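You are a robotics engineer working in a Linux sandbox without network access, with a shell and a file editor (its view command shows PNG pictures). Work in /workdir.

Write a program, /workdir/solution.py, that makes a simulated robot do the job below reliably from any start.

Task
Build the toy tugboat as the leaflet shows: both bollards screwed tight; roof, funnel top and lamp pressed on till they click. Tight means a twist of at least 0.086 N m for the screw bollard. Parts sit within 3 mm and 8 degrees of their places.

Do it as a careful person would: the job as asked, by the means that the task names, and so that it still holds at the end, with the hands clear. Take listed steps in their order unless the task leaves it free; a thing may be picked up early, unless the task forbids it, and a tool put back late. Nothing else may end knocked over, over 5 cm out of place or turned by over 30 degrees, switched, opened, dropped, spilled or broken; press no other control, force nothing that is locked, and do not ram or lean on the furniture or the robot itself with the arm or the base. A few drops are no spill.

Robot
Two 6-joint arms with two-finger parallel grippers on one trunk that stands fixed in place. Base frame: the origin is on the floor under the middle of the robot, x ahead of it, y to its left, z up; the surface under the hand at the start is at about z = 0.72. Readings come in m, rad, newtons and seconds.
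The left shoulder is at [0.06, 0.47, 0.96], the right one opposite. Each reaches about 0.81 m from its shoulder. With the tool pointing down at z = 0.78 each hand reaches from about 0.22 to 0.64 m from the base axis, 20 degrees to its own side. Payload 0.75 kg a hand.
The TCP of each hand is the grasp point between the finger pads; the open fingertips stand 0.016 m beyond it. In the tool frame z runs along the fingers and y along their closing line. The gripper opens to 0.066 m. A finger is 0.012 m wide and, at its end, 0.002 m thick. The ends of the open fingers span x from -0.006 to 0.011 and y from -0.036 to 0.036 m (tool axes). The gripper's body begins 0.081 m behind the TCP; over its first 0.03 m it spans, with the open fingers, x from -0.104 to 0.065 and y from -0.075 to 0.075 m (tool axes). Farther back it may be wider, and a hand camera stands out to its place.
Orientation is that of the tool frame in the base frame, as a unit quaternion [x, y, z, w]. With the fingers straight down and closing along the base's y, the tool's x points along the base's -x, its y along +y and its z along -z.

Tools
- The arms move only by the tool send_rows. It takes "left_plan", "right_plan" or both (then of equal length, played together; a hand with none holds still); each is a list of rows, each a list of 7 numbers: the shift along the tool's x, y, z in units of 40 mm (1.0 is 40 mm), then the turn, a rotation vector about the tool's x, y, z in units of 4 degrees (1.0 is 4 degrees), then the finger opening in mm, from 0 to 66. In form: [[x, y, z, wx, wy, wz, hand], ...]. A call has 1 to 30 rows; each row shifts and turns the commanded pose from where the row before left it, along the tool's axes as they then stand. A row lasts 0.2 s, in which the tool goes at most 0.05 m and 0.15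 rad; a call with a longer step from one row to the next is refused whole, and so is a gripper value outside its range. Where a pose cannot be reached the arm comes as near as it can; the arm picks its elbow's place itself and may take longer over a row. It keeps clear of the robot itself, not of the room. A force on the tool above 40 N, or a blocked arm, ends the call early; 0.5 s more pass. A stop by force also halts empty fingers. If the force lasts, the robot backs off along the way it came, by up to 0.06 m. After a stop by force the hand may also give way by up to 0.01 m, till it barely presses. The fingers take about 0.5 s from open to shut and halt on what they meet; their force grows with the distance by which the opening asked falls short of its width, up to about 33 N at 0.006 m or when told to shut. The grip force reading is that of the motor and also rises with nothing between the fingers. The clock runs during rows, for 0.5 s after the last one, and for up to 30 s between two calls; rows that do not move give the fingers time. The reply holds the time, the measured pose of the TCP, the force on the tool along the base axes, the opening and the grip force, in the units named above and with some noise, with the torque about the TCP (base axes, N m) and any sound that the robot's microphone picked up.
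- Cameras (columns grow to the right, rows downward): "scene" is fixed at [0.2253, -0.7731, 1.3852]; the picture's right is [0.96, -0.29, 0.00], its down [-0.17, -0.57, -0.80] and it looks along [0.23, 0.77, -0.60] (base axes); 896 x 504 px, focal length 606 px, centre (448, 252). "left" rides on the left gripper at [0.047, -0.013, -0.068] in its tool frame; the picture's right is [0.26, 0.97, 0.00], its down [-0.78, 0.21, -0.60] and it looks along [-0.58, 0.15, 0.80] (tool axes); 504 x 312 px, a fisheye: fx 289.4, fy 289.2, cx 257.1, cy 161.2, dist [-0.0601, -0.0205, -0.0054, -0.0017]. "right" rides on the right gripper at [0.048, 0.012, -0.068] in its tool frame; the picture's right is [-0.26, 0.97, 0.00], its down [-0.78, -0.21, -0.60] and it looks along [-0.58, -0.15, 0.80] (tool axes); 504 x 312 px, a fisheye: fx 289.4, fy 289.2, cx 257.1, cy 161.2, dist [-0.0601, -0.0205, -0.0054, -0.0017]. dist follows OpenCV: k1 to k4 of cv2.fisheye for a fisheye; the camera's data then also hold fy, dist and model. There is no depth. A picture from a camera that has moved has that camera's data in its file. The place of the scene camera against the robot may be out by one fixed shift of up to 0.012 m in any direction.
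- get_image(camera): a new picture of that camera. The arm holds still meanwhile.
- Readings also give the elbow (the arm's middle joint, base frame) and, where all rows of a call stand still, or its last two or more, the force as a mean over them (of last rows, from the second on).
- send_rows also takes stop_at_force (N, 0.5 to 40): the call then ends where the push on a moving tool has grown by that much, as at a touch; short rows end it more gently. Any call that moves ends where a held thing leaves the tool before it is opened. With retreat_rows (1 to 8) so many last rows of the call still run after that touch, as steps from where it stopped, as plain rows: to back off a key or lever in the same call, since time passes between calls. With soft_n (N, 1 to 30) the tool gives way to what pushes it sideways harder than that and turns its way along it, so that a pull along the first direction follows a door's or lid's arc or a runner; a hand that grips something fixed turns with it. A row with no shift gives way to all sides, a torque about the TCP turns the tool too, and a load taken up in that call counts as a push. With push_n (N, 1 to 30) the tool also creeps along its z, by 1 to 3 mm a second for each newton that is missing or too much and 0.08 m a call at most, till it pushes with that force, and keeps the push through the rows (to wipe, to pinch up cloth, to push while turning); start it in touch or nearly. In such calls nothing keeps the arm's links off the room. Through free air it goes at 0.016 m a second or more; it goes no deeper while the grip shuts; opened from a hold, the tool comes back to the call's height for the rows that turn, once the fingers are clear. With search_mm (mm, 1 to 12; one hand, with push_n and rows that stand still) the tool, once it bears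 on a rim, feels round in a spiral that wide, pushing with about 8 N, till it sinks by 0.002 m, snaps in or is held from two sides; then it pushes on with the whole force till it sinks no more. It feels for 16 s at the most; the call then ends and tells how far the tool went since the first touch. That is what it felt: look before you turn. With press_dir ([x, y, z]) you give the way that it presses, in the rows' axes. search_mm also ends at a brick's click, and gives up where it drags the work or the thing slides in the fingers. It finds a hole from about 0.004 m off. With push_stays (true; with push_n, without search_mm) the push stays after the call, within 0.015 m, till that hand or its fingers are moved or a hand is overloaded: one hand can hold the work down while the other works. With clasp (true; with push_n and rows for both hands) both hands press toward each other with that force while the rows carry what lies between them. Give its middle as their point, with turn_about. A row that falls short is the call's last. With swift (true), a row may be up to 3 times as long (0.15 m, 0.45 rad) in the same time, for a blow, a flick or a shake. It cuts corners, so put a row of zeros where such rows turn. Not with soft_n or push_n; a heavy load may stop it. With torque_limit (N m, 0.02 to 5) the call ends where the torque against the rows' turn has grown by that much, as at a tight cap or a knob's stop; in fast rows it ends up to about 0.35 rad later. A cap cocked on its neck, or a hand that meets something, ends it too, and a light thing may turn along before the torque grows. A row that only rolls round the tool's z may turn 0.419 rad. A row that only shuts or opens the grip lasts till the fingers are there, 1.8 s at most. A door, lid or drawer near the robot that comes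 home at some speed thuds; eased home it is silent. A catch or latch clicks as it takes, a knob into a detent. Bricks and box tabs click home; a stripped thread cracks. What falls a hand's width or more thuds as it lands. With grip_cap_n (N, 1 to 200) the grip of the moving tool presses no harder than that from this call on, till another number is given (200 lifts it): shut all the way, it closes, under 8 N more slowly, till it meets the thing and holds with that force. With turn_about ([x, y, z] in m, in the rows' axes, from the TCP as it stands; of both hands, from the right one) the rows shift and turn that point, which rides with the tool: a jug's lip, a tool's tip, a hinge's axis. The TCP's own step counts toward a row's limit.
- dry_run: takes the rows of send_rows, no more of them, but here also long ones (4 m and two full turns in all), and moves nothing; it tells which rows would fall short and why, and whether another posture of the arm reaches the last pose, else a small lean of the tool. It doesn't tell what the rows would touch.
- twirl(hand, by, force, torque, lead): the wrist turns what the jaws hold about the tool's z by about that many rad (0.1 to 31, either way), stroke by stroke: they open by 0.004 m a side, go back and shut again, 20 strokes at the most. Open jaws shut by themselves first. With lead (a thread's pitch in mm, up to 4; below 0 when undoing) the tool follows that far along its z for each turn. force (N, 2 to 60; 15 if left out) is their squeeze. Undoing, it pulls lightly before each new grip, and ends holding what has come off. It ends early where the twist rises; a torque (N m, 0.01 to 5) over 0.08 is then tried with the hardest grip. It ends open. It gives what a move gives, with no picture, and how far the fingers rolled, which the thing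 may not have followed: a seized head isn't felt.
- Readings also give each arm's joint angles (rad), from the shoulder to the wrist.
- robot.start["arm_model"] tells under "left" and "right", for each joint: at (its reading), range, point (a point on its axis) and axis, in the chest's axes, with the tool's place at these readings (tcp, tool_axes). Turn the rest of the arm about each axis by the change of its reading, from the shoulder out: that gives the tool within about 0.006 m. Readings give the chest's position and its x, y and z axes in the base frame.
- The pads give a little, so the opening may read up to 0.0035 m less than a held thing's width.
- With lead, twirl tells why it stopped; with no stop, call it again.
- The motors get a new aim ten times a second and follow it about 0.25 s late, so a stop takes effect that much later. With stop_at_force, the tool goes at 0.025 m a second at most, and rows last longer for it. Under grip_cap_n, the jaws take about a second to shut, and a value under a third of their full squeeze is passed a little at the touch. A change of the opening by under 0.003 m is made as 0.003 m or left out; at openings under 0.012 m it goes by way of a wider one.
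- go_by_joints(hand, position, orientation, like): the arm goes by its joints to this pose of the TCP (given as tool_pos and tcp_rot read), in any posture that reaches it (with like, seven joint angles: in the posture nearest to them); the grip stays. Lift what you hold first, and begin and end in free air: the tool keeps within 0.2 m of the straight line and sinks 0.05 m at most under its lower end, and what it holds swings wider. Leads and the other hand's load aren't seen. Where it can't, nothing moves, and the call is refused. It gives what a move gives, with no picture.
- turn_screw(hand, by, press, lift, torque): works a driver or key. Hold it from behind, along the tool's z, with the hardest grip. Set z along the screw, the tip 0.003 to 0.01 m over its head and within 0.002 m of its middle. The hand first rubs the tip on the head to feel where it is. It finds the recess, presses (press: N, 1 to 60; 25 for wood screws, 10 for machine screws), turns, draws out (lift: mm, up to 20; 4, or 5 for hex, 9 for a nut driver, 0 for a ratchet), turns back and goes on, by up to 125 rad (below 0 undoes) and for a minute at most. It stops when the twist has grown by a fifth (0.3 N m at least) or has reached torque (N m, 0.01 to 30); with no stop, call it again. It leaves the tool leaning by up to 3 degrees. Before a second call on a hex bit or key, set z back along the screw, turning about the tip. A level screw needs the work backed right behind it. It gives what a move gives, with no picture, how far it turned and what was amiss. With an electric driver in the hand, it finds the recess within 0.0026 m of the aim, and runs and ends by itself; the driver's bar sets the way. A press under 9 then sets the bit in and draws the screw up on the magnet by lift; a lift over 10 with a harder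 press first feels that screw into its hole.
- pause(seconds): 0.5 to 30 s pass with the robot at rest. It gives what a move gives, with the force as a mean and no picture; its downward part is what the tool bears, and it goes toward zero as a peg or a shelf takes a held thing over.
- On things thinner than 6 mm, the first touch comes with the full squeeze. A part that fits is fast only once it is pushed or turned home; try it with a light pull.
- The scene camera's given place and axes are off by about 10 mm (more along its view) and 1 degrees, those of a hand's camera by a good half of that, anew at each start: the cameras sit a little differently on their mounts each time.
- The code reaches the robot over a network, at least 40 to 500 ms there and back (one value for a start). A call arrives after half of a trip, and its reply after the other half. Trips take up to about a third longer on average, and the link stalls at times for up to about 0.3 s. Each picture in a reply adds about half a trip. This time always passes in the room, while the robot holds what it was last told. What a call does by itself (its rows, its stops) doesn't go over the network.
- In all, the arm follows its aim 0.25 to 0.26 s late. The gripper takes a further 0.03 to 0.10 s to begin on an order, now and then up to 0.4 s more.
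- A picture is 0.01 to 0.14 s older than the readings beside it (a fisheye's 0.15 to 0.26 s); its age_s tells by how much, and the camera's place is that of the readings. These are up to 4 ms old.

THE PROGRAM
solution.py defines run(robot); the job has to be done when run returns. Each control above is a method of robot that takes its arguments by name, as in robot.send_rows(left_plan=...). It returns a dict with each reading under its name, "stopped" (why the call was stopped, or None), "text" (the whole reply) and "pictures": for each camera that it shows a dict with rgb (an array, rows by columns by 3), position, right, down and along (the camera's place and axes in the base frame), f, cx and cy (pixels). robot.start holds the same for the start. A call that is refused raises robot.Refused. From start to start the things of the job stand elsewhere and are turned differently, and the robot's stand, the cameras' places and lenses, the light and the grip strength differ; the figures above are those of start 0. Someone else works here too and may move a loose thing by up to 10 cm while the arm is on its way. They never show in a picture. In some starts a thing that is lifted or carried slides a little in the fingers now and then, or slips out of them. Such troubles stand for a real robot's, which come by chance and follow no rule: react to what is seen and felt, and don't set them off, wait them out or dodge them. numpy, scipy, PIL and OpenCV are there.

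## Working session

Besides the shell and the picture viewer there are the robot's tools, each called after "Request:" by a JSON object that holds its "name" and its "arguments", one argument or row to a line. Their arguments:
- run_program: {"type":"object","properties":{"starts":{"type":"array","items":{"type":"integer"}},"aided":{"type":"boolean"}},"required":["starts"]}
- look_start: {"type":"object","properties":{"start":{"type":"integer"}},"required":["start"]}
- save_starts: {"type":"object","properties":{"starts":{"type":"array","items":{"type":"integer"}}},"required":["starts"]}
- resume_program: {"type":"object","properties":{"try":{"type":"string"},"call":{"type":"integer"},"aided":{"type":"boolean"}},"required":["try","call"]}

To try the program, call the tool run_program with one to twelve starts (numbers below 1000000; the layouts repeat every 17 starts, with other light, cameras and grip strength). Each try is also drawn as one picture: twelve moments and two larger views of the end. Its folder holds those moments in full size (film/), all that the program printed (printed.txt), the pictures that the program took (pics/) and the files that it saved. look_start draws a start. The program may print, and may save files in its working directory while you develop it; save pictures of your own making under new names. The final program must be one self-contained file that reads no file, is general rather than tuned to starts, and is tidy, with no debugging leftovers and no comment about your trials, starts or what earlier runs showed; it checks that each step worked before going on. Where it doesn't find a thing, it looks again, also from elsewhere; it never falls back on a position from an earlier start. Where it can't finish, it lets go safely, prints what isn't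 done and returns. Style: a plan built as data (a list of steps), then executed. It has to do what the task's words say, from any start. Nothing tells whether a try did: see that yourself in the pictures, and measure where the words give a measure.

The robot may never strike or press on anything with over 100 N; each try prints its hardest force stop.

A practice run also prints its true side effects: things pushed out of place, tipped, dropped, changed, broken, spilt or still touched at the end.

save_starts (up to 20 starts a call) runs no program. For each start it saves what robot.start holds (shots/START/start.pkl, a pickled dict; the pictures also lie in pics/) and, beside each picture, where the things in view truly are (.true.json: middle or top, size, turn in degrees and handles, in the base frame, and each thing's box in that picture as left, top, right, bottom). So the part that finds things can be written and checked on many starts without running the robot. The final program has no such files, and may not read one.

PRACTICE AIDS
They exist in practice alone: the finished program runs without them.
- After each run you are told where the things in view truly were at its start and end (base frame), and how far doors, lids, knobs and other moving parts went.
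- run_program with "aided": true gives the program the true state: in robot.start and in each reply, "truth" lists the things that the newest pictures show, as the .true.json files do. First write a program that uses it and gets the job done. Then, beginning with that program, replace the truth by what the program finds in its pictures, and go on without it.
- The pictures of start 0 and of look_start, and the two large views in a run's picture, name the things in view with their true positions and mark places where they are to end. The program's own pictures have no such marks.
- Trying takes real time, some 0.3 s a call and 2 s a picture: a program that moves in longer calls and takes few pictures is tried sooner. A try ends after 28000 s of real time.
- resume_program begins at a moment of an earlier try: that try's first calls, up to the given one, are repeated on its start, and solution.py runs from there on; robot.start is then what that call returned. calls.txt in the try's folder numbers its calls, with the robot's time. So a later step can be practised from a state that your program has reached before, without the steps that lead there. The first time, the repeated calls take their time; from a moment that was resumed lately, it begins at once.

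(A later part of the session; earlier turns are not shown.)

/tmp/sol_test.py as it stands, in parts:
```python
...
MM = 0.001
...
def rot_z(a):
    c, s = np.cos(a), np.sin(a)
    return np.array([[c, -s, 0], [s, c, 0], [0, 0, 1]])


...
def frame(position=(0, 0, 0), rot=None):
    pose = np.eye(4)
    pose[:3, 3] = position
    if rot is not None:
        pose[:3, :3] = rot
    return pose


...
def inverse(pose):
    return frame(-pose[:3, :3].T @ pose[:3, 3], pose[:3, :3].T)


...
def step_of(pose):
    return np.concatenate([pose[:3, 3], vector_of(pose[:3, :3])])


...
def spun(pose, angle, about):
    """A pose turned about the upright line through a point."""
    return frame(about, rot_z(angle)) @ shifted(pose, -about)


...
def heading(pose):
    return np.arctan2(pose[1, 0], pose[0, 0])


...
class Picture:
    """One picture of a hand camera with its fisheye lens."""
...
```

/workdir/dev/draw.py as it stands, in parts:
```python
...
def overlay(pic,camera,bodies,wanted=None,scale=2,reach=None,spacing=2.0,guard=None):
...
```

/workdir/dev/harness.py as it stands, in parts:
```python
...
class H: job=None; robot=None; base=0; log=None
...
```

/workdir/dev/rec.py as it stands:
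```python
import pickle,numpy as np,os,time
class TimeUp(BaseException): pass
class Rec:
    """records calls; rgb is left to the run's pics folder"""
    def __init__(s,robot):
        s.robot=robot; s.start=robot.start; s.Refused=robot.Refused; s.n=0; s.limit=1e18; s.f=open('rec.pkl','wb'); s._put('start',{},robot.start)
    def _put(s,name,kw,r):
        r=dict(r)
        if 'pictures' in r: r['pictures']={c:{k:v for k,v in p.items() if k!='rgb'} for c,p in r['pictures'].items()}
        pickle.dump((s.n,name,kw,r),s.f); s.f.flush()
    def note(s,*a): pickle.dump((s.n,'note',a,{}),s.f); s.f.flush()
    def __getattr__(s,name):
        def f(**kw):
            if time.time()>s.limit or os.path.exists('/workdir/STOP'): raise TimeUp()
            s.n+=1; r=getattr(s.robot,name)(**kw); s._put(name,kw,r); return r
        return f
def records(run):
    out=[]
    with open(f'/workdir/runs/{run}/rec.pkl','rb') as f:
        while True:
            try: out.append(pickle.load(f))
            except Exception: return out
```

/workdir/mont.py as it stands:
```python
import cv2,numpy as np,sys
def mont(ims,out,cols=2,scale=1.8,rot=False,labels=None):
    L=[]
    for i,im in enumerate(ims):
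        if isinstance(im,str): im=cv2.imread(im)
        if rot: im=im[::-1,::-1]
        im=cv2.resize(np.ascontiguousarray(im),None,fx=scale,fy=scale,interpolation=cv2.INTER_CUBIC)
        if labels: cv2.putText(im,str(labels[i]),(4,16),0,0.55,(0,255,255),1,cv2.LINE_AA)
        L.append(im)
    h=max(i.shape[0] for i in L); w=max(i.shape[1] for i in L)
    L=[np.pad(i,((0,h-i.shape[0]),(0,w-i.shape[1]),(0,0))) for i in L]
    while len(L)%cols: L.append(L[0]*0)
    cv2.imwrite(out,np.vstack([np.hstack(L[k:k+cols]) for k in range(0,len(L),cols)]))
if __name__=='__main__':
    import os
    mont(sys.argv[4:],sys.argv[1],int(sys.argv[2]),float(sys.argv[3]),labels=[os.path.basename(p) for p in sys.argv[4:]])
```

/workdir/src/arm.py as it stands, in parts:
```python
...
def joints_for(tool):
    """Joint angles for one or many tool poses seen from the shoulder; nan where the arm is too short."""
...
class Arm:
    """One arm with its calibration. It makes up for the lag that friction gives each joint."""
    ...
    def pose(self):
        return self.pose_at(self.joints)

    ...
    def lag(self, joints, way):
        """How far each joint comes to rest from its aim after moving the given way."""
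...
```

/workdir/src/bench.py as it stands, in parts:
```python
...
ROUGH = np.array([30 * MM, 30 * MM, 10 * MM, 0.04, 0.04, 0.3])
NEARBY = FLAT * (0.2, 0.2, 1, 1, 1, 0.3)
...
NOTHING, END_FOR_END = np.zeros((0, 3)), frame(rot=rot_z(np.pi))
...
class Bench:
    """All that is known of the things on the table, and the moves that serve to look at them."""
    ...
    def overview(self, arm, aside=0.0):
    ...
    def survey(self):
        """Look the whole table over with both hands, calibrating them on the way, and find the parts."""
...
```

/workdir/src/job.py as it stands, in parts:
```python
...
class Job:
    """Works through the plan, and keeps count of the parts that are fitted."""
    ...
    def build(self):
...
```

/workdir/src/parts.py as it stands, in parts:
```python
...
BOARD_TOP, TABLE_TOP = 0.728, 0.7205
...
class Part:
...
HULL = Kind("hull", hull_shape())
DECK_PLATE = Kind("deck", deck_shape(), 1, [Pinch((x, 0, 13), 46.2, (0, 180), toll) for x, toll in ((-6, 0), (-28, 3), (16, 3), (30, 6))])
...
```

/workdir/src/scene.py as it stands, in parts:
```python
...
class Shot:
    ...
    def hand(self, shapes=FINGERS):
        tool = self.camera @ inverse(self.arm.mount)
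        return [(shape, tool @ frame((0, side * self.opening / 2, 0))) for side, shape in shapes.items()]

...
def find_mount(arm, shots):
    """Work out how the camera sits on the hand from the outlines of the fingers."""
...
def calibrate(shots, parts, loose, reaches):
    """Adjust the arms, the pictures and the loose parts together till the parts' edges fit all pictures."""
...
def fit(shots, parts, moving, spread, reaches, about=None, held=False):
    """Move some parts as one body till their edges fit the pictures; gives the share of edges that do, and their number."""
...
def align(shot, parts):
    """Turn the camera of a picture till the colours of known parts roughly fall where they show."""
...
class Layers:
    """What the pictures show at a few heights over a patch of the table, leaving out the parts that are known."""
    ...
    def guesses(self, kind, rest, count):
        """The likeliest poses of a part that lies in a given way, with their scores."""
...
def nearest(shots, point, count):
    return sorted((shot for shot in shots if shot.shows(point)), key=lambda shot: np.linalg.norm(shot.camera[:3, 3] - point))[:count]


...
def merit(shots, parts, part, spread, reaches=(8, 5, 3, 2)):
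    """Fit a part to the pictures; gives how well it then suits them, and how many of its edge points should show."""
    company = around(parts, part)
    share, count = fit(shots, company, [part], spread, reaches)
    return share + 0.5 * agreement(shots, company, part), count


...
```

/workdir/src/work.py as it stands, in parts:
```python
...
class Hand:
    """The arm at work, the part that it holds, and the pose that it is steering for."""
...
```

View /workdir/v/a.png

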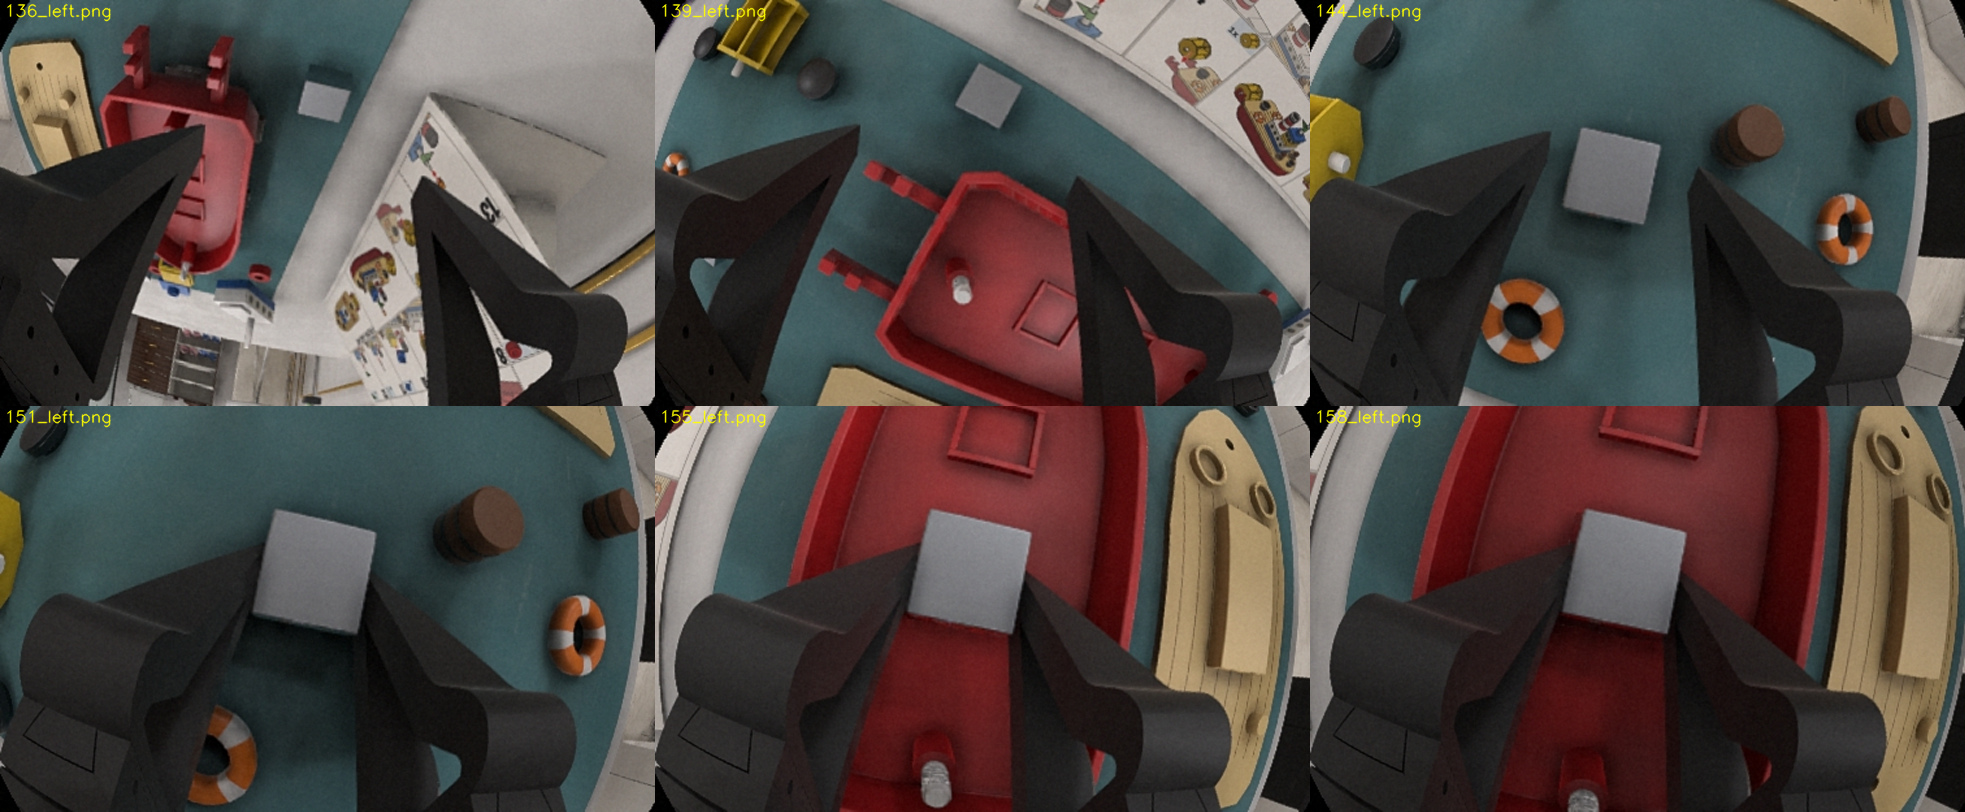

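```bash
cd /workdir; ls runs/035_start104/pics | grep png | sed -n '4,70p' | tr '\n' ' '; p=runs/035_start104/pics; python3 mont.py v/a.png 4 1.0 $(ls $p/*.png | sed -n '4,7p;40,55p')
```

```text
006_right.png 010_right.png 013_right.png 017_right.png 021_right.png 026_right.png 028_right.png 033_right.png 037_right.png 041_right.png 045_right.png 049_right.png 052_right.png 056_right.png 060_right.png 064_right.png 070_left.png 075_left.png 077_left.png 082_left.png 086_left.png 090_left.png 093_left.png 097_left.png 100_left.png 104_left.png 107_left.png 111_left.png 115_left.png 121_left.png 125_left.png 128_left.png 141_left.png 145_left.png 151_left.png 155_left.png 158_left.png 168_left.png 172_left.png 178_left.png 184_left.png 186_left.png 195_left.png 205_left.png 210_left.png 214_left.png 217_left.png 221_left.png 225_left.png 229_left.png 231_left.png 238_left.png 249_left.png 254_left.png 258_left.png 261_left.png 264_left.png 270_left.png 274_left.png 276_left.png 283_left.png 294_left.png 298_left.png 302_left.png 305_left.png 309_left.png 315_left.png 
```

View /workdir/v/a.png

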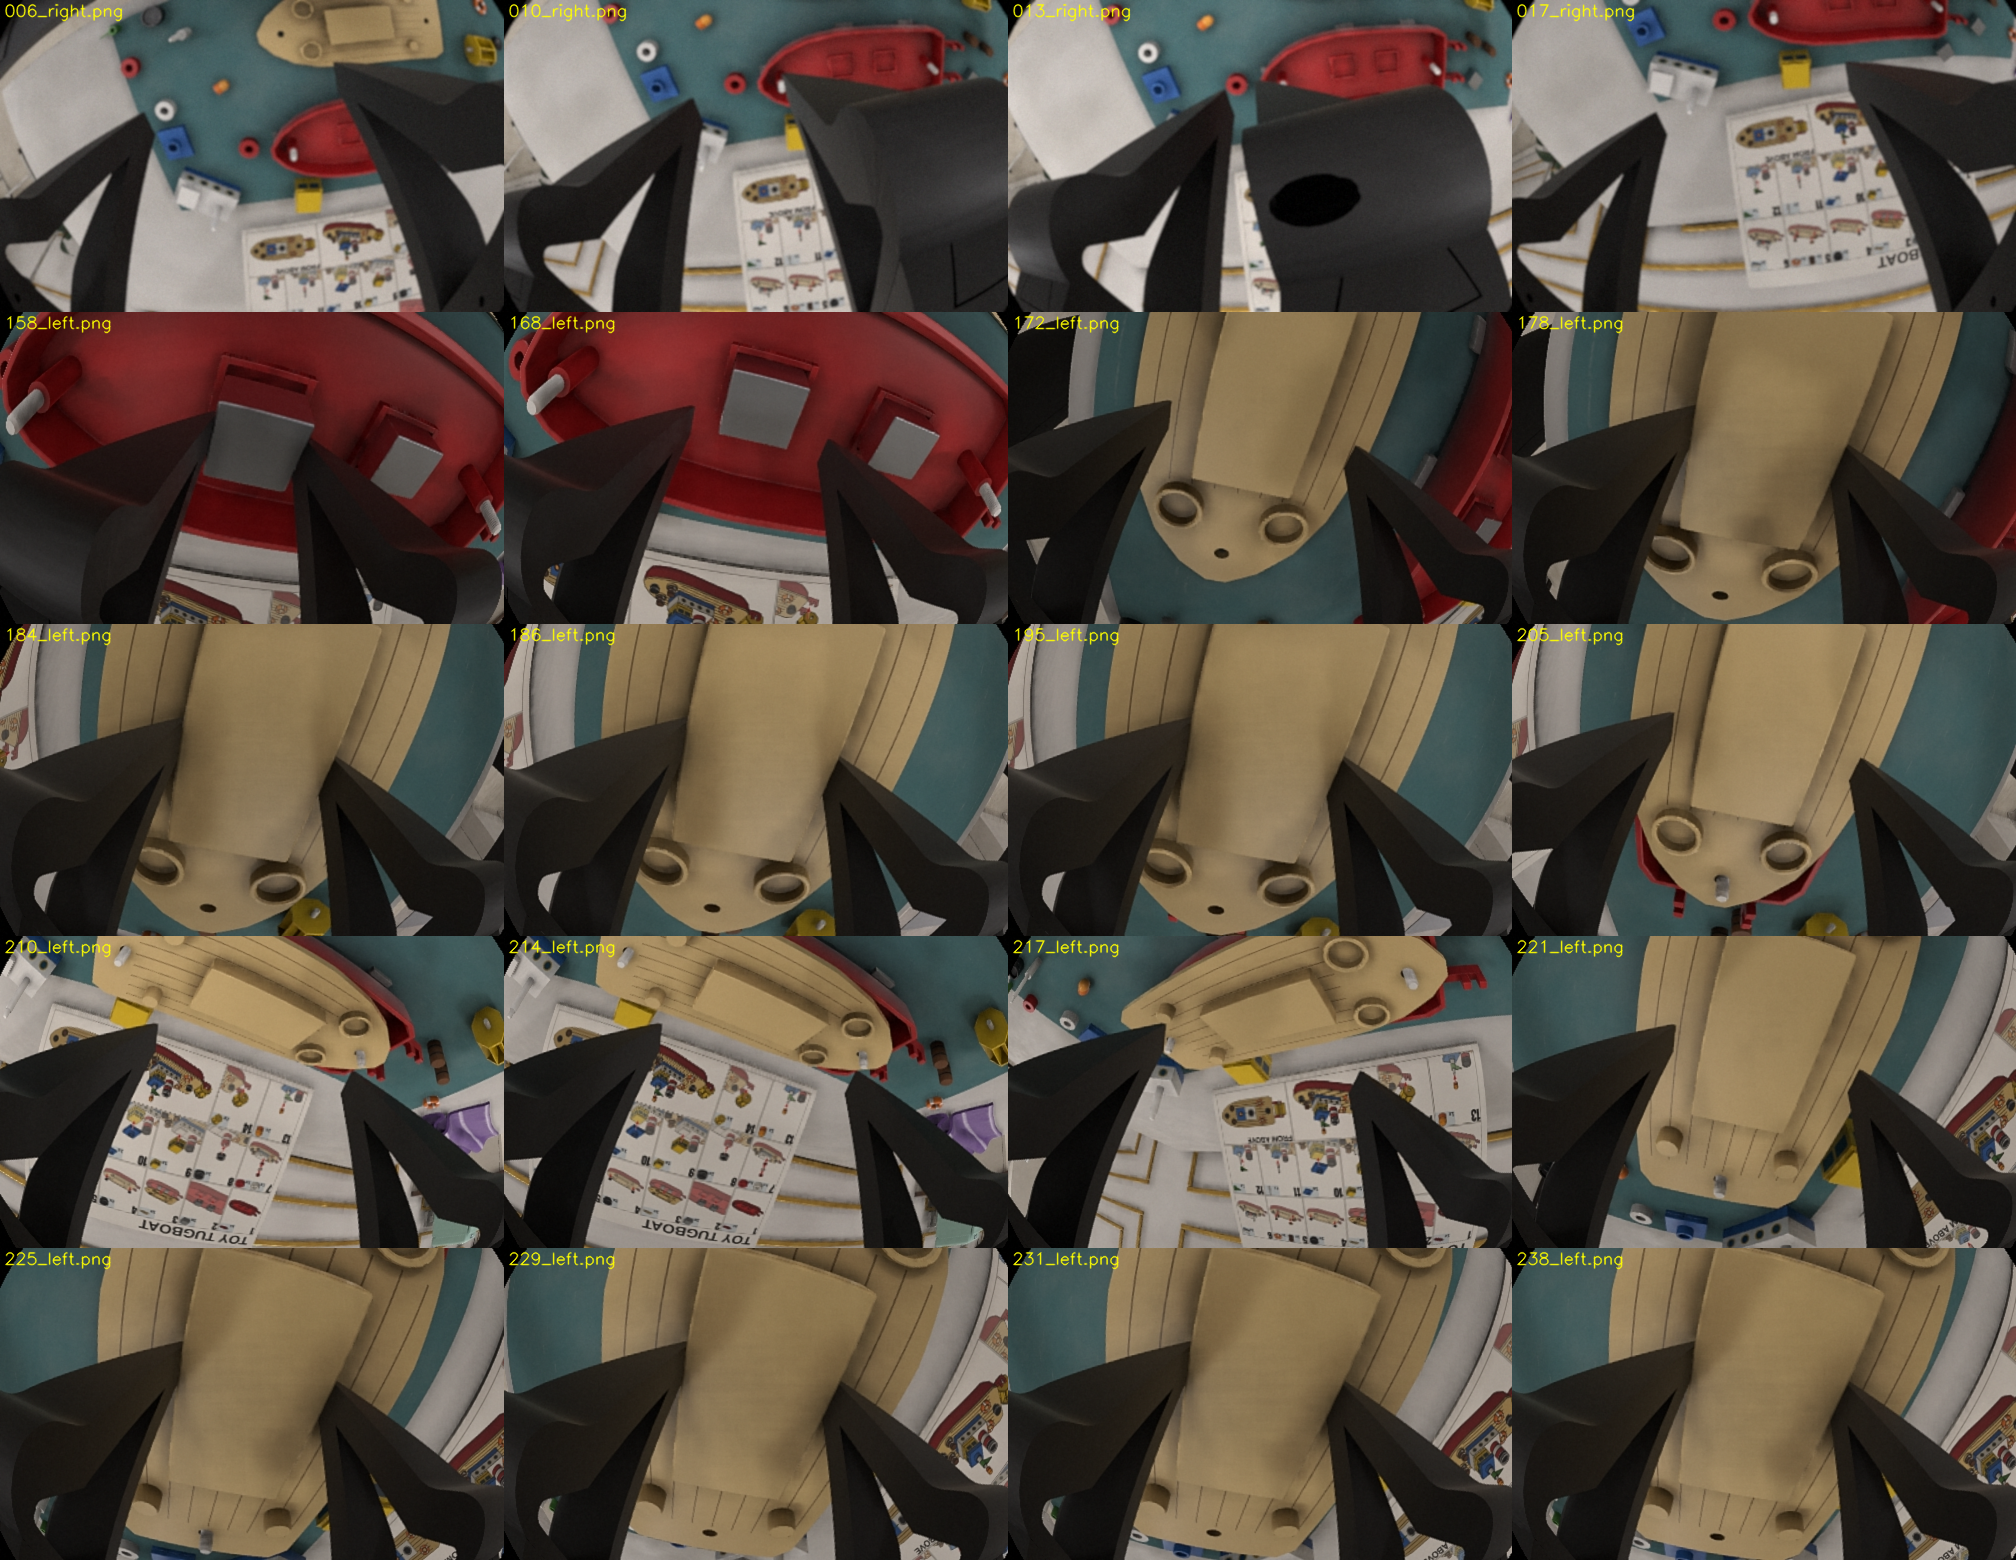

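```bash
mkdir -p /tmp/emu; cd /workdir/dev; cat > emu.py <<'EOF'
"""feed the pictures of a try without logs to the program; the arms are ideal between pictures"""
from harness import *
import json,glob
class Fake:
    n=0; Refused=RuntimeError
def emulate(run,out='/tmp/emu'):
    files=[f for f in sorted(glob.glob(f'/workdir/runs/{run}/pics/*.png'),key=lambda f:int(os.path.basename(f).split('_')[0])) if not os.path.basename(f).startswith('000_')]
    os.makedirs(out,exist_ok=True); os.chdir(out); H.robot=Fake(); H.log=open('log.txt','w'); width=[0.02]
    def load(f):
        d=json.load(open(f[:-4]+'.json')); d['rgb']=cv2.imread(f)[...,::-1]; return Picture(d)
    def read(self,reply):
        self.joints=self.angles=joints_for(inverse(self.shoulder)@load(f'/workdir/runs/{run}/pics/000_{self.side}.png').given@inverse(self.nominal_mount)); self.opening=0.066; self.force=np.zeros(3); self.twist=0
    def send(self,aims,**o):
        self.aim=np.array(aims[-1]); self.joints=self.aim+self.lag(self.joints,self.way); self.opening=self.grip or width[0]-0.5*MM
    def photograph(self):
        if not files or self.side not in files[0]: raise TimeUp()
        f=files.pop(0); H.robot.n=int(os.path.basename(f).split('_')[0]); p=load(f)
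        self.joints=self.angles=joints_for(inverse(self.shoulder)@p.given@inverse(self.nominal_mount)); self.aim=self.joints-self.lag(self.joints,self.way); return p
    real=Hand.close_on
    def close_on(self,move): width[0]=move.width; return real(self,move)
    Arm.read,Arm.send,Arm.photograph,Arm.get_in_step,Hand.close_on=read,send,photograph,lambda s:None,close_on
    r=Fake(); r.start={}; H.job=job=Job(r); job.files=files; return job
if __name__=='__main__':
    job=emulate(sys.argv[1]); last=int(sys.argv[2]); job.files[:]=[f for f in job.files if int(os.path.basename(f).split('_')[0])<=last]
    try: job.build()
    except TimeUp: pass
EOF
time python3 emu.py 035_start107 162; grep -v "steer" /tmp/emu/log.txt | cut -c1-200
```

```text
  94   found roof 1.33 [414.8 -446.9 739.1] 0.00
  94   found red funnel ring 1.33 [550.2 -300.5 734.9] 0.00
  94   found pennant 1.30 [340.2 -340.7 736.8] 0.00
  94   found red funnel ring 1.30 [393.7 -374.6 734.9] 0.00
  94   found bollard 1.26 [515.0 106.6 738.0] 0.00
  94   found ballast weight 1.24 [389.2 136.2 737.6] 0.00
  94   found cabin 1.23 [540.1 -408.1 771.4] 0.00
  94   found wheelhouse 1.20 [437.5 -321.7 745.7] 0.00
  94   found white funnel ring 1.20 [357.9 -430.5 734.9] 0.00
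  94   found funnel top 1.18 [277.8 -292.3 736.3] 0.00
  94   found ballast weight 1.17 [553.8 -21.1 737.6] 0.00
  94   found barrel 1.16 [345.4 106.4 741.7] 0.00
  94   found bollard 1.14 [502.0 216.7 738.0] 0.00
  94   found mast 1.14 [277.8 -344.0 761.3] 0.00
  94   found barrel 1.14 [271.7 65.4 741.7] 0.00
  94   found lamp 1.14 [327.7 -390.7 735.3] 90.00
  94   found paddle wheel 1.12 [525.8 162.6 751.1] 0.00
  94   found life ring 0.98 [406.4 195.9 733.7] 0.00
  94   found life ring 0.97 [281.2 124.2 733.7] 0.00
  94 ballast weight push right 43.93 [-1.3 -32.9 15.9] [-6.9 39.4 0.0] toll 2.51 at [3.3 -18.5 8.3]
real	0m44.298s
user	1m12.585s
sys	0m0.560s
```

```bash
cd /workdir; ls runs/035_start107/pics | grep png | sed -n '4,36p' | tr '\n' ' '; p=runs/035_start107/pics; python3 mont.py v/a.png 4 1.0 $(ls $p/*.png | sed -n '26,33p')
```

```text
006_right.png 011_right.png 013_right.png 018_right.png 022_right.png 025_right.png 029_right.png 033_right.png 036_right.png 040_right.png 044_right.png 047_right.png 053_left.png 058_left.png 060_left.png 065_left.png 069_left.png 073_left.png 076_left.png 080_left.png 083_left.png 087_left.png 090_left.png 094_left.png 098_left.png 102_left.png 105_left.png 112_right.png 133_left.png 136_left.png 139_left.png 144_left.png 151_left.png 
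```

View /workdir/v/a.png

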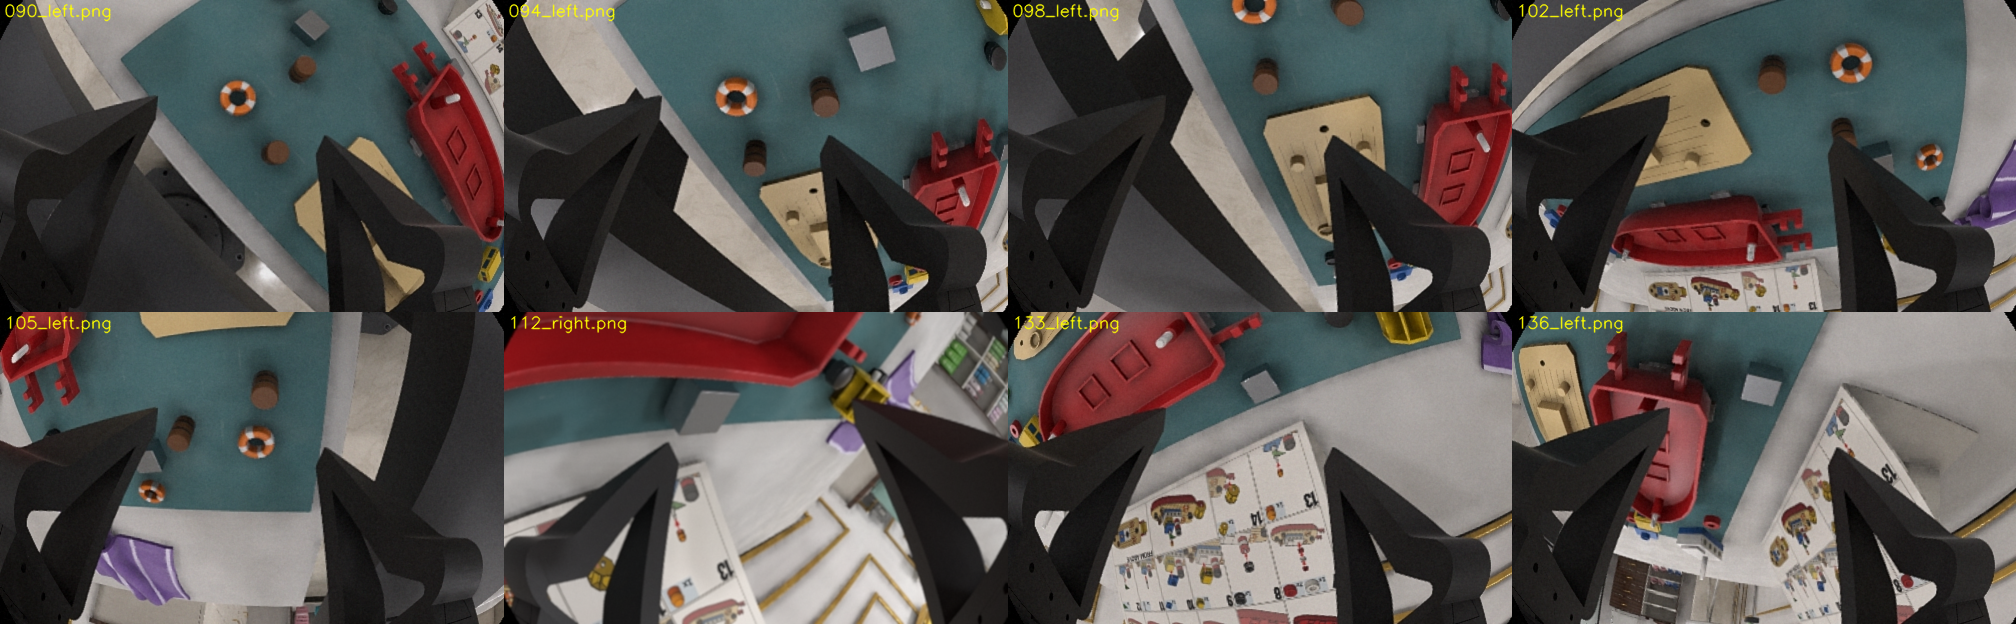

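```bash
cd /workdir/dev; cat > t61.py <<'EOF'
from emu import *
import bench as bm
job=emulate(sys.argv[1]); B=job.bench
real=Bench.find_big
def fb(self,kind,shots,layers):
    p=real(self,kind,shots,layers); print(kind.name,(p.pose[:3,3]*1000).round(),np.degrees(heading(p.pose)).round(),[round(g[0],2) for g in layers.guesses(kind,0,2)]); return p
Bench.find_big=fb
rc=bm.calibrate
def cal(shots,parts,loose,reaches):
    q=rc(shots,parts,loose,reaches); print('cal',len(shots),reaches,np.median(q).round(2),q.min().round(2)); cal.last=shots; return q
bm.calibrate=cal
try: job.survey()
except TimeUp: pass
for p in B.parts[:2]:
    sh=nearest(cal.last,p.middle,6)
    print(p.kind.name,[np.round(merit(sh,[q for q in B.parts if q is not p],Part(p.kind,pose),NEARBY,(14,8,5,3,2)),2) for pose in (p.pose,p.pose@END_FOR_END)])
for a in B.arms: print(a.side,step_of(inverse(a.nominal_mount)@a.mount)/U,step_of(inverse(a.shoulder)@a.base)/U,np.degrees(a.zero))
EOF
python3 t61.py 035_start104; cat /tmp/emu/log.txt | cut -c1-100 | tail -8
```

```text
hull [460.  85. 728.] -93.0 [0.79, 0.63]
deck [304. 100. 728.] -91.0 [0.58, 0.43]
cal 4 (20, 14, 10, 7, 5, 3) 0.43 0.41
hull [464.  83. 728.] -93.0 [0.69, 0.53]
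deck [309.  89. 728.] 88.0 [0.55, 0.47]
cal 4 (20, 14, 10, 7, 5, 3) 0.45 0.39Traceback (most recent call last):
  File "/workdir/dev/t61.py", line 12, in <module>
    try: job.survey()
         ~~~~~~~~~~^^
  File "/workdir/src/job.py", line 35, in survey
    self.bench.survey()
    ~~~~~~~~~~~~~~~~~^^
  File "/workdir/src/bench.py", line 192, in survey
    shots = self.get_bearings(arm)
  File "/workdir/src/bench.py", line 186, in get_bearings
    raise Setback("the hull and the deck do not show")
arm.Setback: the hull and the deck do not show
```

```bash
cd /workdir/dev; cat > t62.py <<'EOF'
from emu import *
import bench as bm
run=sys.argv[1]
job=emulate(run,'/tmp/emu_'+run); B=job.bench; out=[run]
a=B.arms[0]; shots=B.overview(a); m=find_mount(a,shots); out.append(f'mount {m:.2f}')
layers=Layers(shots,[],(0.1,-0.4),(0.75,0.4),4*MM,BOARD_TOP)
parts=[]
for kind in (HULL,DECK_PLATE):
    pose,trials=layers.guesses(kind,0,1)[0][1],[]
    for turn in (0,np.pi):
        ps=[Part(kind,spun(pose,turn,pose[:3,3])) for _ in shots]
        sc=[np.prod(fit([s],[p],[p],ROUGH,(20,14,10,6,3,2))) for s,p in zip(shots,ps)]
        trials.append((sum(sc),ps[np.argmax(sc)].pose))
    trials.sort(key=lambda t:-t[0]); pose=trials[0][1]; parts.append(Part(kind,frame((*pose[:2,3],BOARD_TOP),rot_z(heading(pose)))))
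    out.append(f'{kind.name} x{pose[0,3]*1000:.0f} h{np.degrees(heading(pose)):.0f} {trials[0][0]:.0f}/{trials[1][0]:.0f}')
for s in shots: align(s,parts)
out.append(str(calibrate(shots,parts,parts,(20,14,10,7,5,3)).round(2)))
print(*out,flush=True)
EOF
export OMP_NUM_THREADS=1 OPENBLAS_NUM_THREADS=1; ls ../runs | grep "^03[1-5]" | xargs -P2 -n1 python3 t62.py 2>&1 | sort; rm -rf /tmp/emu_0*
```

```text
031_start1 mount 0.87 hull x508 h-91 2023/552 deck x354 h-90 991/448 [0.66 0.68 0.72 0.55]
031_start10 mount 0.83 hull x477 h-89 2326/651 deck x320 h-88 901/339 [0.69 0.67 0.7  0.69]
031_start11 mount 0.84 hull x524 h-88 2392/657 deck x365 h-87 1580/716 [0.68 0.74 0.72 0.69]
031_start2 mount 0.82 hull x458 h-93 1427/776 deck x304 h-91 530/258 [0.74 0.5  0.56 0.48]
031_start3 mount 0.86 hull x510 h-87 2284/795 deck x355 h-86 1167/467 [0.69 0.74 0.78 0.65]
031_start4 mount 0.84 hull x566 h-91 1560/611 deck x412 h-90 1481/656 [0.67 0.75 0.72 0.69]
031_start5 mount 0.88 hull x474 h-92 2029/787 deck x320 h-91 1276/588 [0.71 0.69 0.7  0.61]
031_start8 mount 0.90 hull x518 h-89 2280/937 deck x362 h-88 1356/591 [0.69 0.72 0.74 0.7 ]
031_start9 mount 0.85 hull x511 h-92 2248/729 deck x357 h-90 1136/499 [0.7  0.7  0.76 0.61]
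032_start10 mount 0.82 hull x478 h-89 2309/674 deck x320 h-88 897/334 [0.7  0.69 0.71 0.67]
032_start11 mount 0.84 hull x524 h-88 2383/667 deck x366 h-87 1561/694 [0.69 0.72 0.72 0.68]
032_start4 mount 0.83 hull x566 h-91 1526/697 deck x412 h-90 1497/638 [0.66 0.72 0.73 0.7 ]
033_start35 mount 0.84 hull x509 h-91 2142/572 deck x354 h-90 1045/469 [0.69 0.69 0.67 0.56]
033_start36 mount 0.82 hull x457 h-93 1603/728 deck x304 h-91 471/206 [0.76 0.7  0.65 0.58]
033_start37 mount 0.81 hull x509 h-87 2537/781 deck x354 h-86 1143/441 [0.69 0.74 0.76 0.66]
033_start38 mount 0.80 hull x567 h-91 1552/485 deck x412 h-90 1397/694 [0.63 0.61 0.65 0.64]
033_start39 mount 0.86 hull x475 h-92 2305/649 deck x320 h-91 1392/579 [0.7  0.65 0.64 0.6 ]
033_start40 mount 0.86 hull x493 h-88 1673/476 deck x338 h-87 810/280 [0.69 0.67 0.7  0.65]
033_start43 mount 0.81 hull x512 h-91 2043/642 deck x358 h-90 1089/468 [0.63 0.67 0.69 0.56]
033_start46 mount 0.89 hull x586 h-89 1808/650 deck x432 h-88 1700/836 [0.68 0.71 0.71 0.7 ]
033_start49 mount 0.83 hull x460 h-90 2631/838 deck x305 h-88 811/323 [0.68 0.7  0.68 0.69]
033_start50 mount 0.84 hull x517 h-90 2206/631 deck x363 h-89 1153/495 [0.66 0.71 0.77 0.62]
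034_start17 mount 0.89 hull x579 h-92 1892/1096 deck x425 h-90 1730/806 [0.66 0.7  0.72 0.69]
034_start18 mount 0.89 hull x510 h-91 1991/651 deck x355 h-90 996/450 [0.66 0.7  0.71 0.67]
034_start20 mount 0.82 hull x509 h-87 2076/647 deck x353 h-85 1023/406 [0.67 0.74 0.72 0.65]
034_start24 mount 0.86 hull x469 h-90 1539/622 deck x286 h102 738/353 [0.7  0.62 0.58 0.59]
034_start25 mount 0.82 hull x518 h-89 2018/949 deck x363 h-88 1255/533 [0.71 0.76 0.87 0.7 ]
034_start27 mount 0.85 hull x477 h-89 2150/732 deck x321 h-88 949/407 [0.69 0.73 0.77 0.75]
034_start28 mount 0.87 hull x523 h-89 2237/784 deck x365 h-88 1594/673 [0.66 0.77 0.73 0.69]
034_start29 mount 0.84 hull x586 h-89 1530/794 deck x433 h-88 1657/771 [0.68 0.69 0.72 0.67]
034_start30 mount 0.85 hull x447 h-90 2478/617 deck x293 h-89 458/208 [0.75 0.73 0.69 0.69]
034_start31 mount 0.87 hull x553 h-89 1887/630 deck x399 h-88 1691/841 [0.66 0.73 0.73 0.68]
035_start100 mount 0.86 hull x460 h-89 2473/858 deck x305 h-88 684/304 [0.76 0.64 0.68 0.71]
035_start101 mount 0.83 hull x519 h-90 2138/680 deck x365 h-89 1079/444 [0.68 0.73 0.74 0.67]
035_start102 mount 0.76 hull x581 h-91 1536/886 deck x425 h-90 1634/755 [0.64 0.67 0.68 0.69]
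035_start103 mount 0.87 hull x509 h-91 1938/572 deck x355 h-90 994/430 [0.68 0.7  0.75 0.59]
035_start104 mount 0.66 hull x460 h-93 677/383 deck x304 h-91 415/87 [0.73 0.44 0.43 0.41]
035_start105 mount 0.82 hull x509 h-87 2076/665 deck x354 h-86 1012/401 [0.69 0.74 0.76 0.68]
035_start106 mount 0.85 hull x566 h-91 1515/577 deck x412 h-90 1427/609 [0.66 0.74 0.79 0.73]
035_start107 mount 0.85 hull x476 h-92 1824/584 deck x320 h-91 1133/514 [0.65 0.58 0.57 0.52]
035_start108 mount 0.84 hull x491 h-88 2123/638 deck x336 h-87 880/364 [0.7  0.74 0.75 0.71]
035_start109 mount 0.89 hull x476 h-86 1146/617 deck x285 h102 758/376 [0.69 0.63 0.65 0.64]
```

```bash
cd /workdir/dev; cat >> t62.py <<'EOF'
if len(sys.argv)>2:
    print(step_of(inverse(a.nominal_mount)@a.mount)/U,step_of(inverse(a.shoulder)@a.base)/U,np.degrees(a.zero),[step_of(s.slack)/U for s in shots],[(p.pose[:3,3]*1000).round() for p in parts])
    im=[overlay(s.picture,s.camera,[(p.shape,p.pose) for p in parts]+s.hand(),reach=2,spacing=3.0) for s in shots]
    cv2.imwrite('/workdir/v/a.png',np.vstack([np.hstack(im[:2]),np.hstack(im[2:])]))
EOF
python3 t62.py 035_start104 1; cat ../src/vis.py | sed -n 1,174p
```

```text
035_start104 mount 0.66 hull x460 h-93 677/383 deck x304 h-91 415/87 [0.73 0.44 0.43 0.41]
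[ 6.14  6.9   1.72 -0.38 -0.1  -0.05] [ 0.18  2.45 -2.29 -0.83 -1.14  0.38] [ 0.    0.05 -0.38 -0.66  1.5  -1.71] [array([ 0.08, -0.06,  0.08,  0.02,  0.02, -0.02]), array([-0.04,  0.02, -0.02,  0.  , -0.01, -0.03]), array([ 0.01,  0.01, -0.02,  0.01,  0.03, -0.02]), array([-0.04,  0.06, -0.02, -0.03, -0.04,  0.06])] [array([456.,  78., 728.]), array([302.,  90., 728.])]
from geo import *
# ---------------------------------------------------------------- pictures

class Picture:
    """One picture of a hand camera with its fisheye lens."""

    def __init__(self, data):
        self.soft = cv2.GaussianBlur(data["rgb"].astype(np.float32), (0, 0), 0.6)
        self.size = np.array(self.soft.shape[1::-1])
        self.odds = None
        self.focal = np.array([data["f"], data["fy"]])
        self.centre = np.array([data["cx"], data["cy"]])
        self.dist = np.array(data["dist"])
        self.given = frame(data["position"], Rotation.from_matrix(
            np.column_stack([data["right"], data["down"], data["along"]])).as_matrix())
        self.angles = np.linspace(0, 1.35, 600)
        self.bent = self._bend(self.angles)

    def _bend(self, angle):
        k, square = self.dist, angle * angle
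        return angle * (1 + square * (k[0] + square * (k[1] + square * (k[2] + square * k[3]))))

    def project(self, points):
        """Pixels of points given in the camera's frame."""
        off_axis = np.maximum(np.hypot(points[..., 0], points[..., 1]), 1e-9)
        angle = np.arctan2(off_axis, points[..., 2])
        bent = np.where(angle < 1.3, self._bend(np.minimum(angle, 1.3)), angle)
        return self.centre + self.focal * points[..., :2] * (bent / off_axis)[..., None]

    def rays(self, pixels):
        flat = (np.asarray(pixels, float) - self.centre) / self.focal
        bent = np.maximum(np.linalg.norm(flat, axis=-1), 1e-9)
        angle = np.interp(bent, self.bent, self.angles)
        return np.concatenate([flat * (np.sin(angle) / bent)[..., None], np.cos(angle)[..., None]], -1)

    def holds(self, pixels, margin=2.0):
        framed = ((pixels >= margin) & (pixels <= self.size - 1 - margin)).all(-1)
        return framed & (np.linalg.norm((pixels - self.centre) / self.focal, axis=-1) < 0.93)

    def colours(self, pixels):
        pixels = np.asarray(pixels, np.float32)
        flat = pixels.reshape(-1, 2)
        padded = np.zeros((-(-len(flat) // 256) * 256 + 256, 2), np.float32)
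        padded[:len(flat)] = flat
        found = cv2.remap(self.soft, padded.reshape(-1, 256, 2), None, cv2.INTER_CUBIC, borderMode=cv2.BORDER_REPLICATE)
        return found.reshape(-1, 3)[:len(flat)].reshape(pixels.shape[:-1] + (3,))

    def board_colour(self):
        """The colour in which the board shows, or None if too little of it does."""
        pixels = self.soft[::3, ::3].reshape(-1, 3)
        tint = np.log(pixels[:, ::2] + 8) - np.log(pixels[:, 1:2] + 8)
        board = (tint[:, 0] < -0.14) & (np.abs(tint[:, 1]) < 0.16) & (pixels[:, 1] > 50)
        if board.mean() < 0.02:
            return None
        board = (np.abs(tint - np.median(tint[board], 0)).max(1) < 0.07) & (pixels[:, 1] > 50)
        return np.median(pixels[board], 0)

    def sort_hues(self, board):
        """Work out for every other pixel how likely each paint is."""
        logs = np.log(cv2.resize(self.soft, None, fx=0.5, fy=0.5, interpolation=cv2.INTER_AREA) * (PAINTS["teal"] / board) + 8)
        features = np.stack([logs.mean(2), logs[..., 0] - logs[..., 1], logs[..., 2] - logs[..., 1]], -1)[:, :, None]
        table = np.array(list(HUES.values()), np.float32)
        distance = (((features.astype(np.float32) - table[:, 0::2]) / table[:, 1::2]) ** 2).sum(3)
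        odds = (1 + distance / 8) ** -5.5 / table[:, 1::2].prod(1) ** 0.5
        self.odds = (255 * odds / (odds.sum(2, keepdims=True) + 0.02)).astype(np.uint8)

    def hues(self, pixels):
        cell = np.clip((pixels + 0.5) / 2, 0, self.size // 2 - 1).astype(int)
        return self.odds[cell[..., 1], cell[..., 0]]


def render(camera, bodies, rays):
    """Depth, body index, shaded colour and hue that a camera would see along its rays; bodies are (shape, pose)."""
    depth, owner, hue = np.full(len(rays), np.inf), np.full(len(rays), -1), np.full(len(rays), -1)
    colour = np.tile(np.array(PAINTS["table"], np.float32), (len(rays), 1))
    for index, (shape, pose) in enumerate(bodies):
        local = inverse(pose) @ camera
        reach, face = shape.cast(local[:3, 3], rays @ local[:3, :3].T)
        nearer = np.flatnonzero(reach < depth)
        upward = shape.normals[face[nearer]] @ pose[2, :3]
        mirrors = (shape.paints[face[nearer]] == HUE_OF["steel"]) & (upward < 0.5)
        depth[nearer], owner[nearer], hue[nearer] = reach[nearer], index, np.where(mirrors, -1, shape.paints[face[nearer]])
        colour[nearer] = shape.colours[face[nearer]] * np.where(mirrors, 0.36, 0.72 + 0.28 * upward)[:, None]
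    return depth, owner, colour, hue


class Edges:
    """Points on the visible edges of one body in one picture, and where the picture shows them."""

    def __init__(self, **fields):
        self.__dict__.update(fields)

    def only(self, keep):
        return Edges(**{k: v[keep] if isinstance(v, np.ndarray) else v for k, v in self.__dict__.items()})


def expected_edges(picture, camera, bodies, wanted, spacing=4.0, guard=None):
    """For each wanted body, its edges that should show, with the colour step expected across them."""
    found = []
    for index in wanted:
        shape, pose = bodies[index]
        local = inverse(camera) @ pose
        edge, fraction = shape.outline(inverse(local)[:3, 3], spacing / picture.focal[0])
        points, tangents = shape.on_edges(edge, fraction)
        seen = carry(local, points)
        pixels = picture.project(seen)
        along = unit(picture.project(carry(local, points + tangents * 1e-4)) - pixels)
        edges = Edges(body=index, edge=edge, fraction=fraction, points=points, pixels=pixels,
                      normals=along[:, ::-1] * (1, -1), depth=np.linalg.norm(seen, axis=1))
        keep = picture.holds(pixels, 3.0) & (seen[:, 2] > 0)
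        if guard is not None:
            cell = np.clip(np.round(pixels).astype(int), 0, picture.size - 1)
            keep &= ~guard[cell[:, 1], cell[:, 0]]
        found.append(edges.only(keep))
    if not found:
        return []
    probes = np.concatenate([e.pixels[:, None] + e.normals[:, None] * np.array([-1.3, -0.25, 0.25, 1.3])[:, None]
                             for e in found])
    depth, owner, colour, _ = render(camera, bodies, picture.rays(probes.reshape(-1, 2)))
    depth, owner, colour = depth.reshape(-1, 4), owner.reshape(-1, 4), colour.reshape(-1, 4, 3)
    start = 0
    for k, edges in enumerate(found):
        part = slice(start, start + len(edges.depth))
        start = part.stop
        beyond, mine = depth[part] - edges.depth[:, None], owner[part] == edges.body
        slack = 0.0008 + 0.012 * edges.depth[:, None]
        touching = (mine & (np.abs(beyond) < 2 * slack))[:, 1:3].any(1)
        open_view = (beyond[:, 1:3].max(1) > -0.5 * slack[:, 0]) & ((beyond > -slack) | mine).all(1)
        gap = np.clip(np.minimum(beyond[:, 2], 1) - np.minimum(beyond[:, 1], 1), -0.008, 0.008) / 0.008
        gap = np.where(np.abs(gap) > 0.3, gap, 0)[:, None]
        before, after = colour[part, 0] * (1 + 0.2 * np.minimum(gap, 0)), colour[part, 3] * (1 - 0.2 * np.maximum(gap, 0))
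        edges.step, edges.border = after - before, mine[:, 0] != mine[:, 3]
        plain = (np.abs(colour[part, 0] - colour[part, 1]).max(1) < 25) & (np.abs(colour[part, 2] - colour[part, 3]).max(1) < 25)
        edges.plain = plain
        found[k] = edges.only(touching & open_view & (np.linalg.norm(edges.step, axis=1) > 14))
    return found


def match_edges(picture, edges, reach):
    """Search across each expected edge for the colour step that suits it best."""
    steps = np.arange(-reach - 1.0, reach + 1.01, 0.5)
    lines = edges.pixels[:, None] + edges.normals[:, None] * steps[:, None]
    side = edges.normals[:, None, ::-1] * (1, -1)
    profile = (picture.colours(lines - side) + picture.colours(lines) + picture.colours(lines + side)) / 3
    slope = profile[:, 2:] - profile[:, :-2]
    steps = steps[1:-1]
    way = unit(edges.step)[:, None]
    rise = (slope * way).sum(2)
    stray = np.linalg.norm(slope - rise[..., None] * way, axis=2)
    peak = np.zeros_like(rise, bool)
    peak[:, 1:-1] = (rise[:, 1:-1] >= rise[:, :-2]) & (rise[:, 1:-1] > rise[:, 2:])
    due = np.linalg.norm(edges.step, axis=1)[:, None] * 0.3
    merit = np.minimum(rise - 0.5 * stray, due + 0.2 * rise) * np.exp(-0.5 * (steps / (0.8 * reach)) ** 2)
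    merit = np.where(peak & picture.holds(lines[:, 1:-1], 1.0), merit, -1)
    best = np.clip(merit.argmax(1), 1, len(steps) - 2)
    row = np.arange(len(best))
    low, top, high = rise[row, best - 1], rise[row, best], rise[row, best + 1]
    offset = steps[best] + 0.25 * np.clip((low - high) / np.minimum(low - 2 * top + high, -1e-6), -1, 1)
    edges.offset = offset
    edges.target = edges.pixels + edges.normals * offset[:, None]
    edges.weight = np.where((merit[row, best] > 0) & (top > np.maximum(2.0, 0.2 * due[:, 0])), top ** 2 / (top ** 2 + 64), 0)
    edges.weight *= np.where(edges.plain, 1, 0.4)
    return edges


def edge_terms(picture, local, edges, scale):
    """Residuals in pixels, their derivatives by a small motion of the body in its own frame, and robust weights."""
    seen = carry(local, edges.points)
    pixels = picture.project(seen)
    miss = ((pixels - edges.target) * edges.normals).sum(1)
    slope = np.stack([((picture.project(seen + 1e-6 * axis) - pixels) * edges.normals).sum(1) / 1e-6
                      for axis in local[:3, :3].T], 1)
    weight = edges.weight / (1 + (miss / scale) ** 2) ** 2
    return miss, np.hstack([slope, cross(edges.points, slope)]), weight
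```

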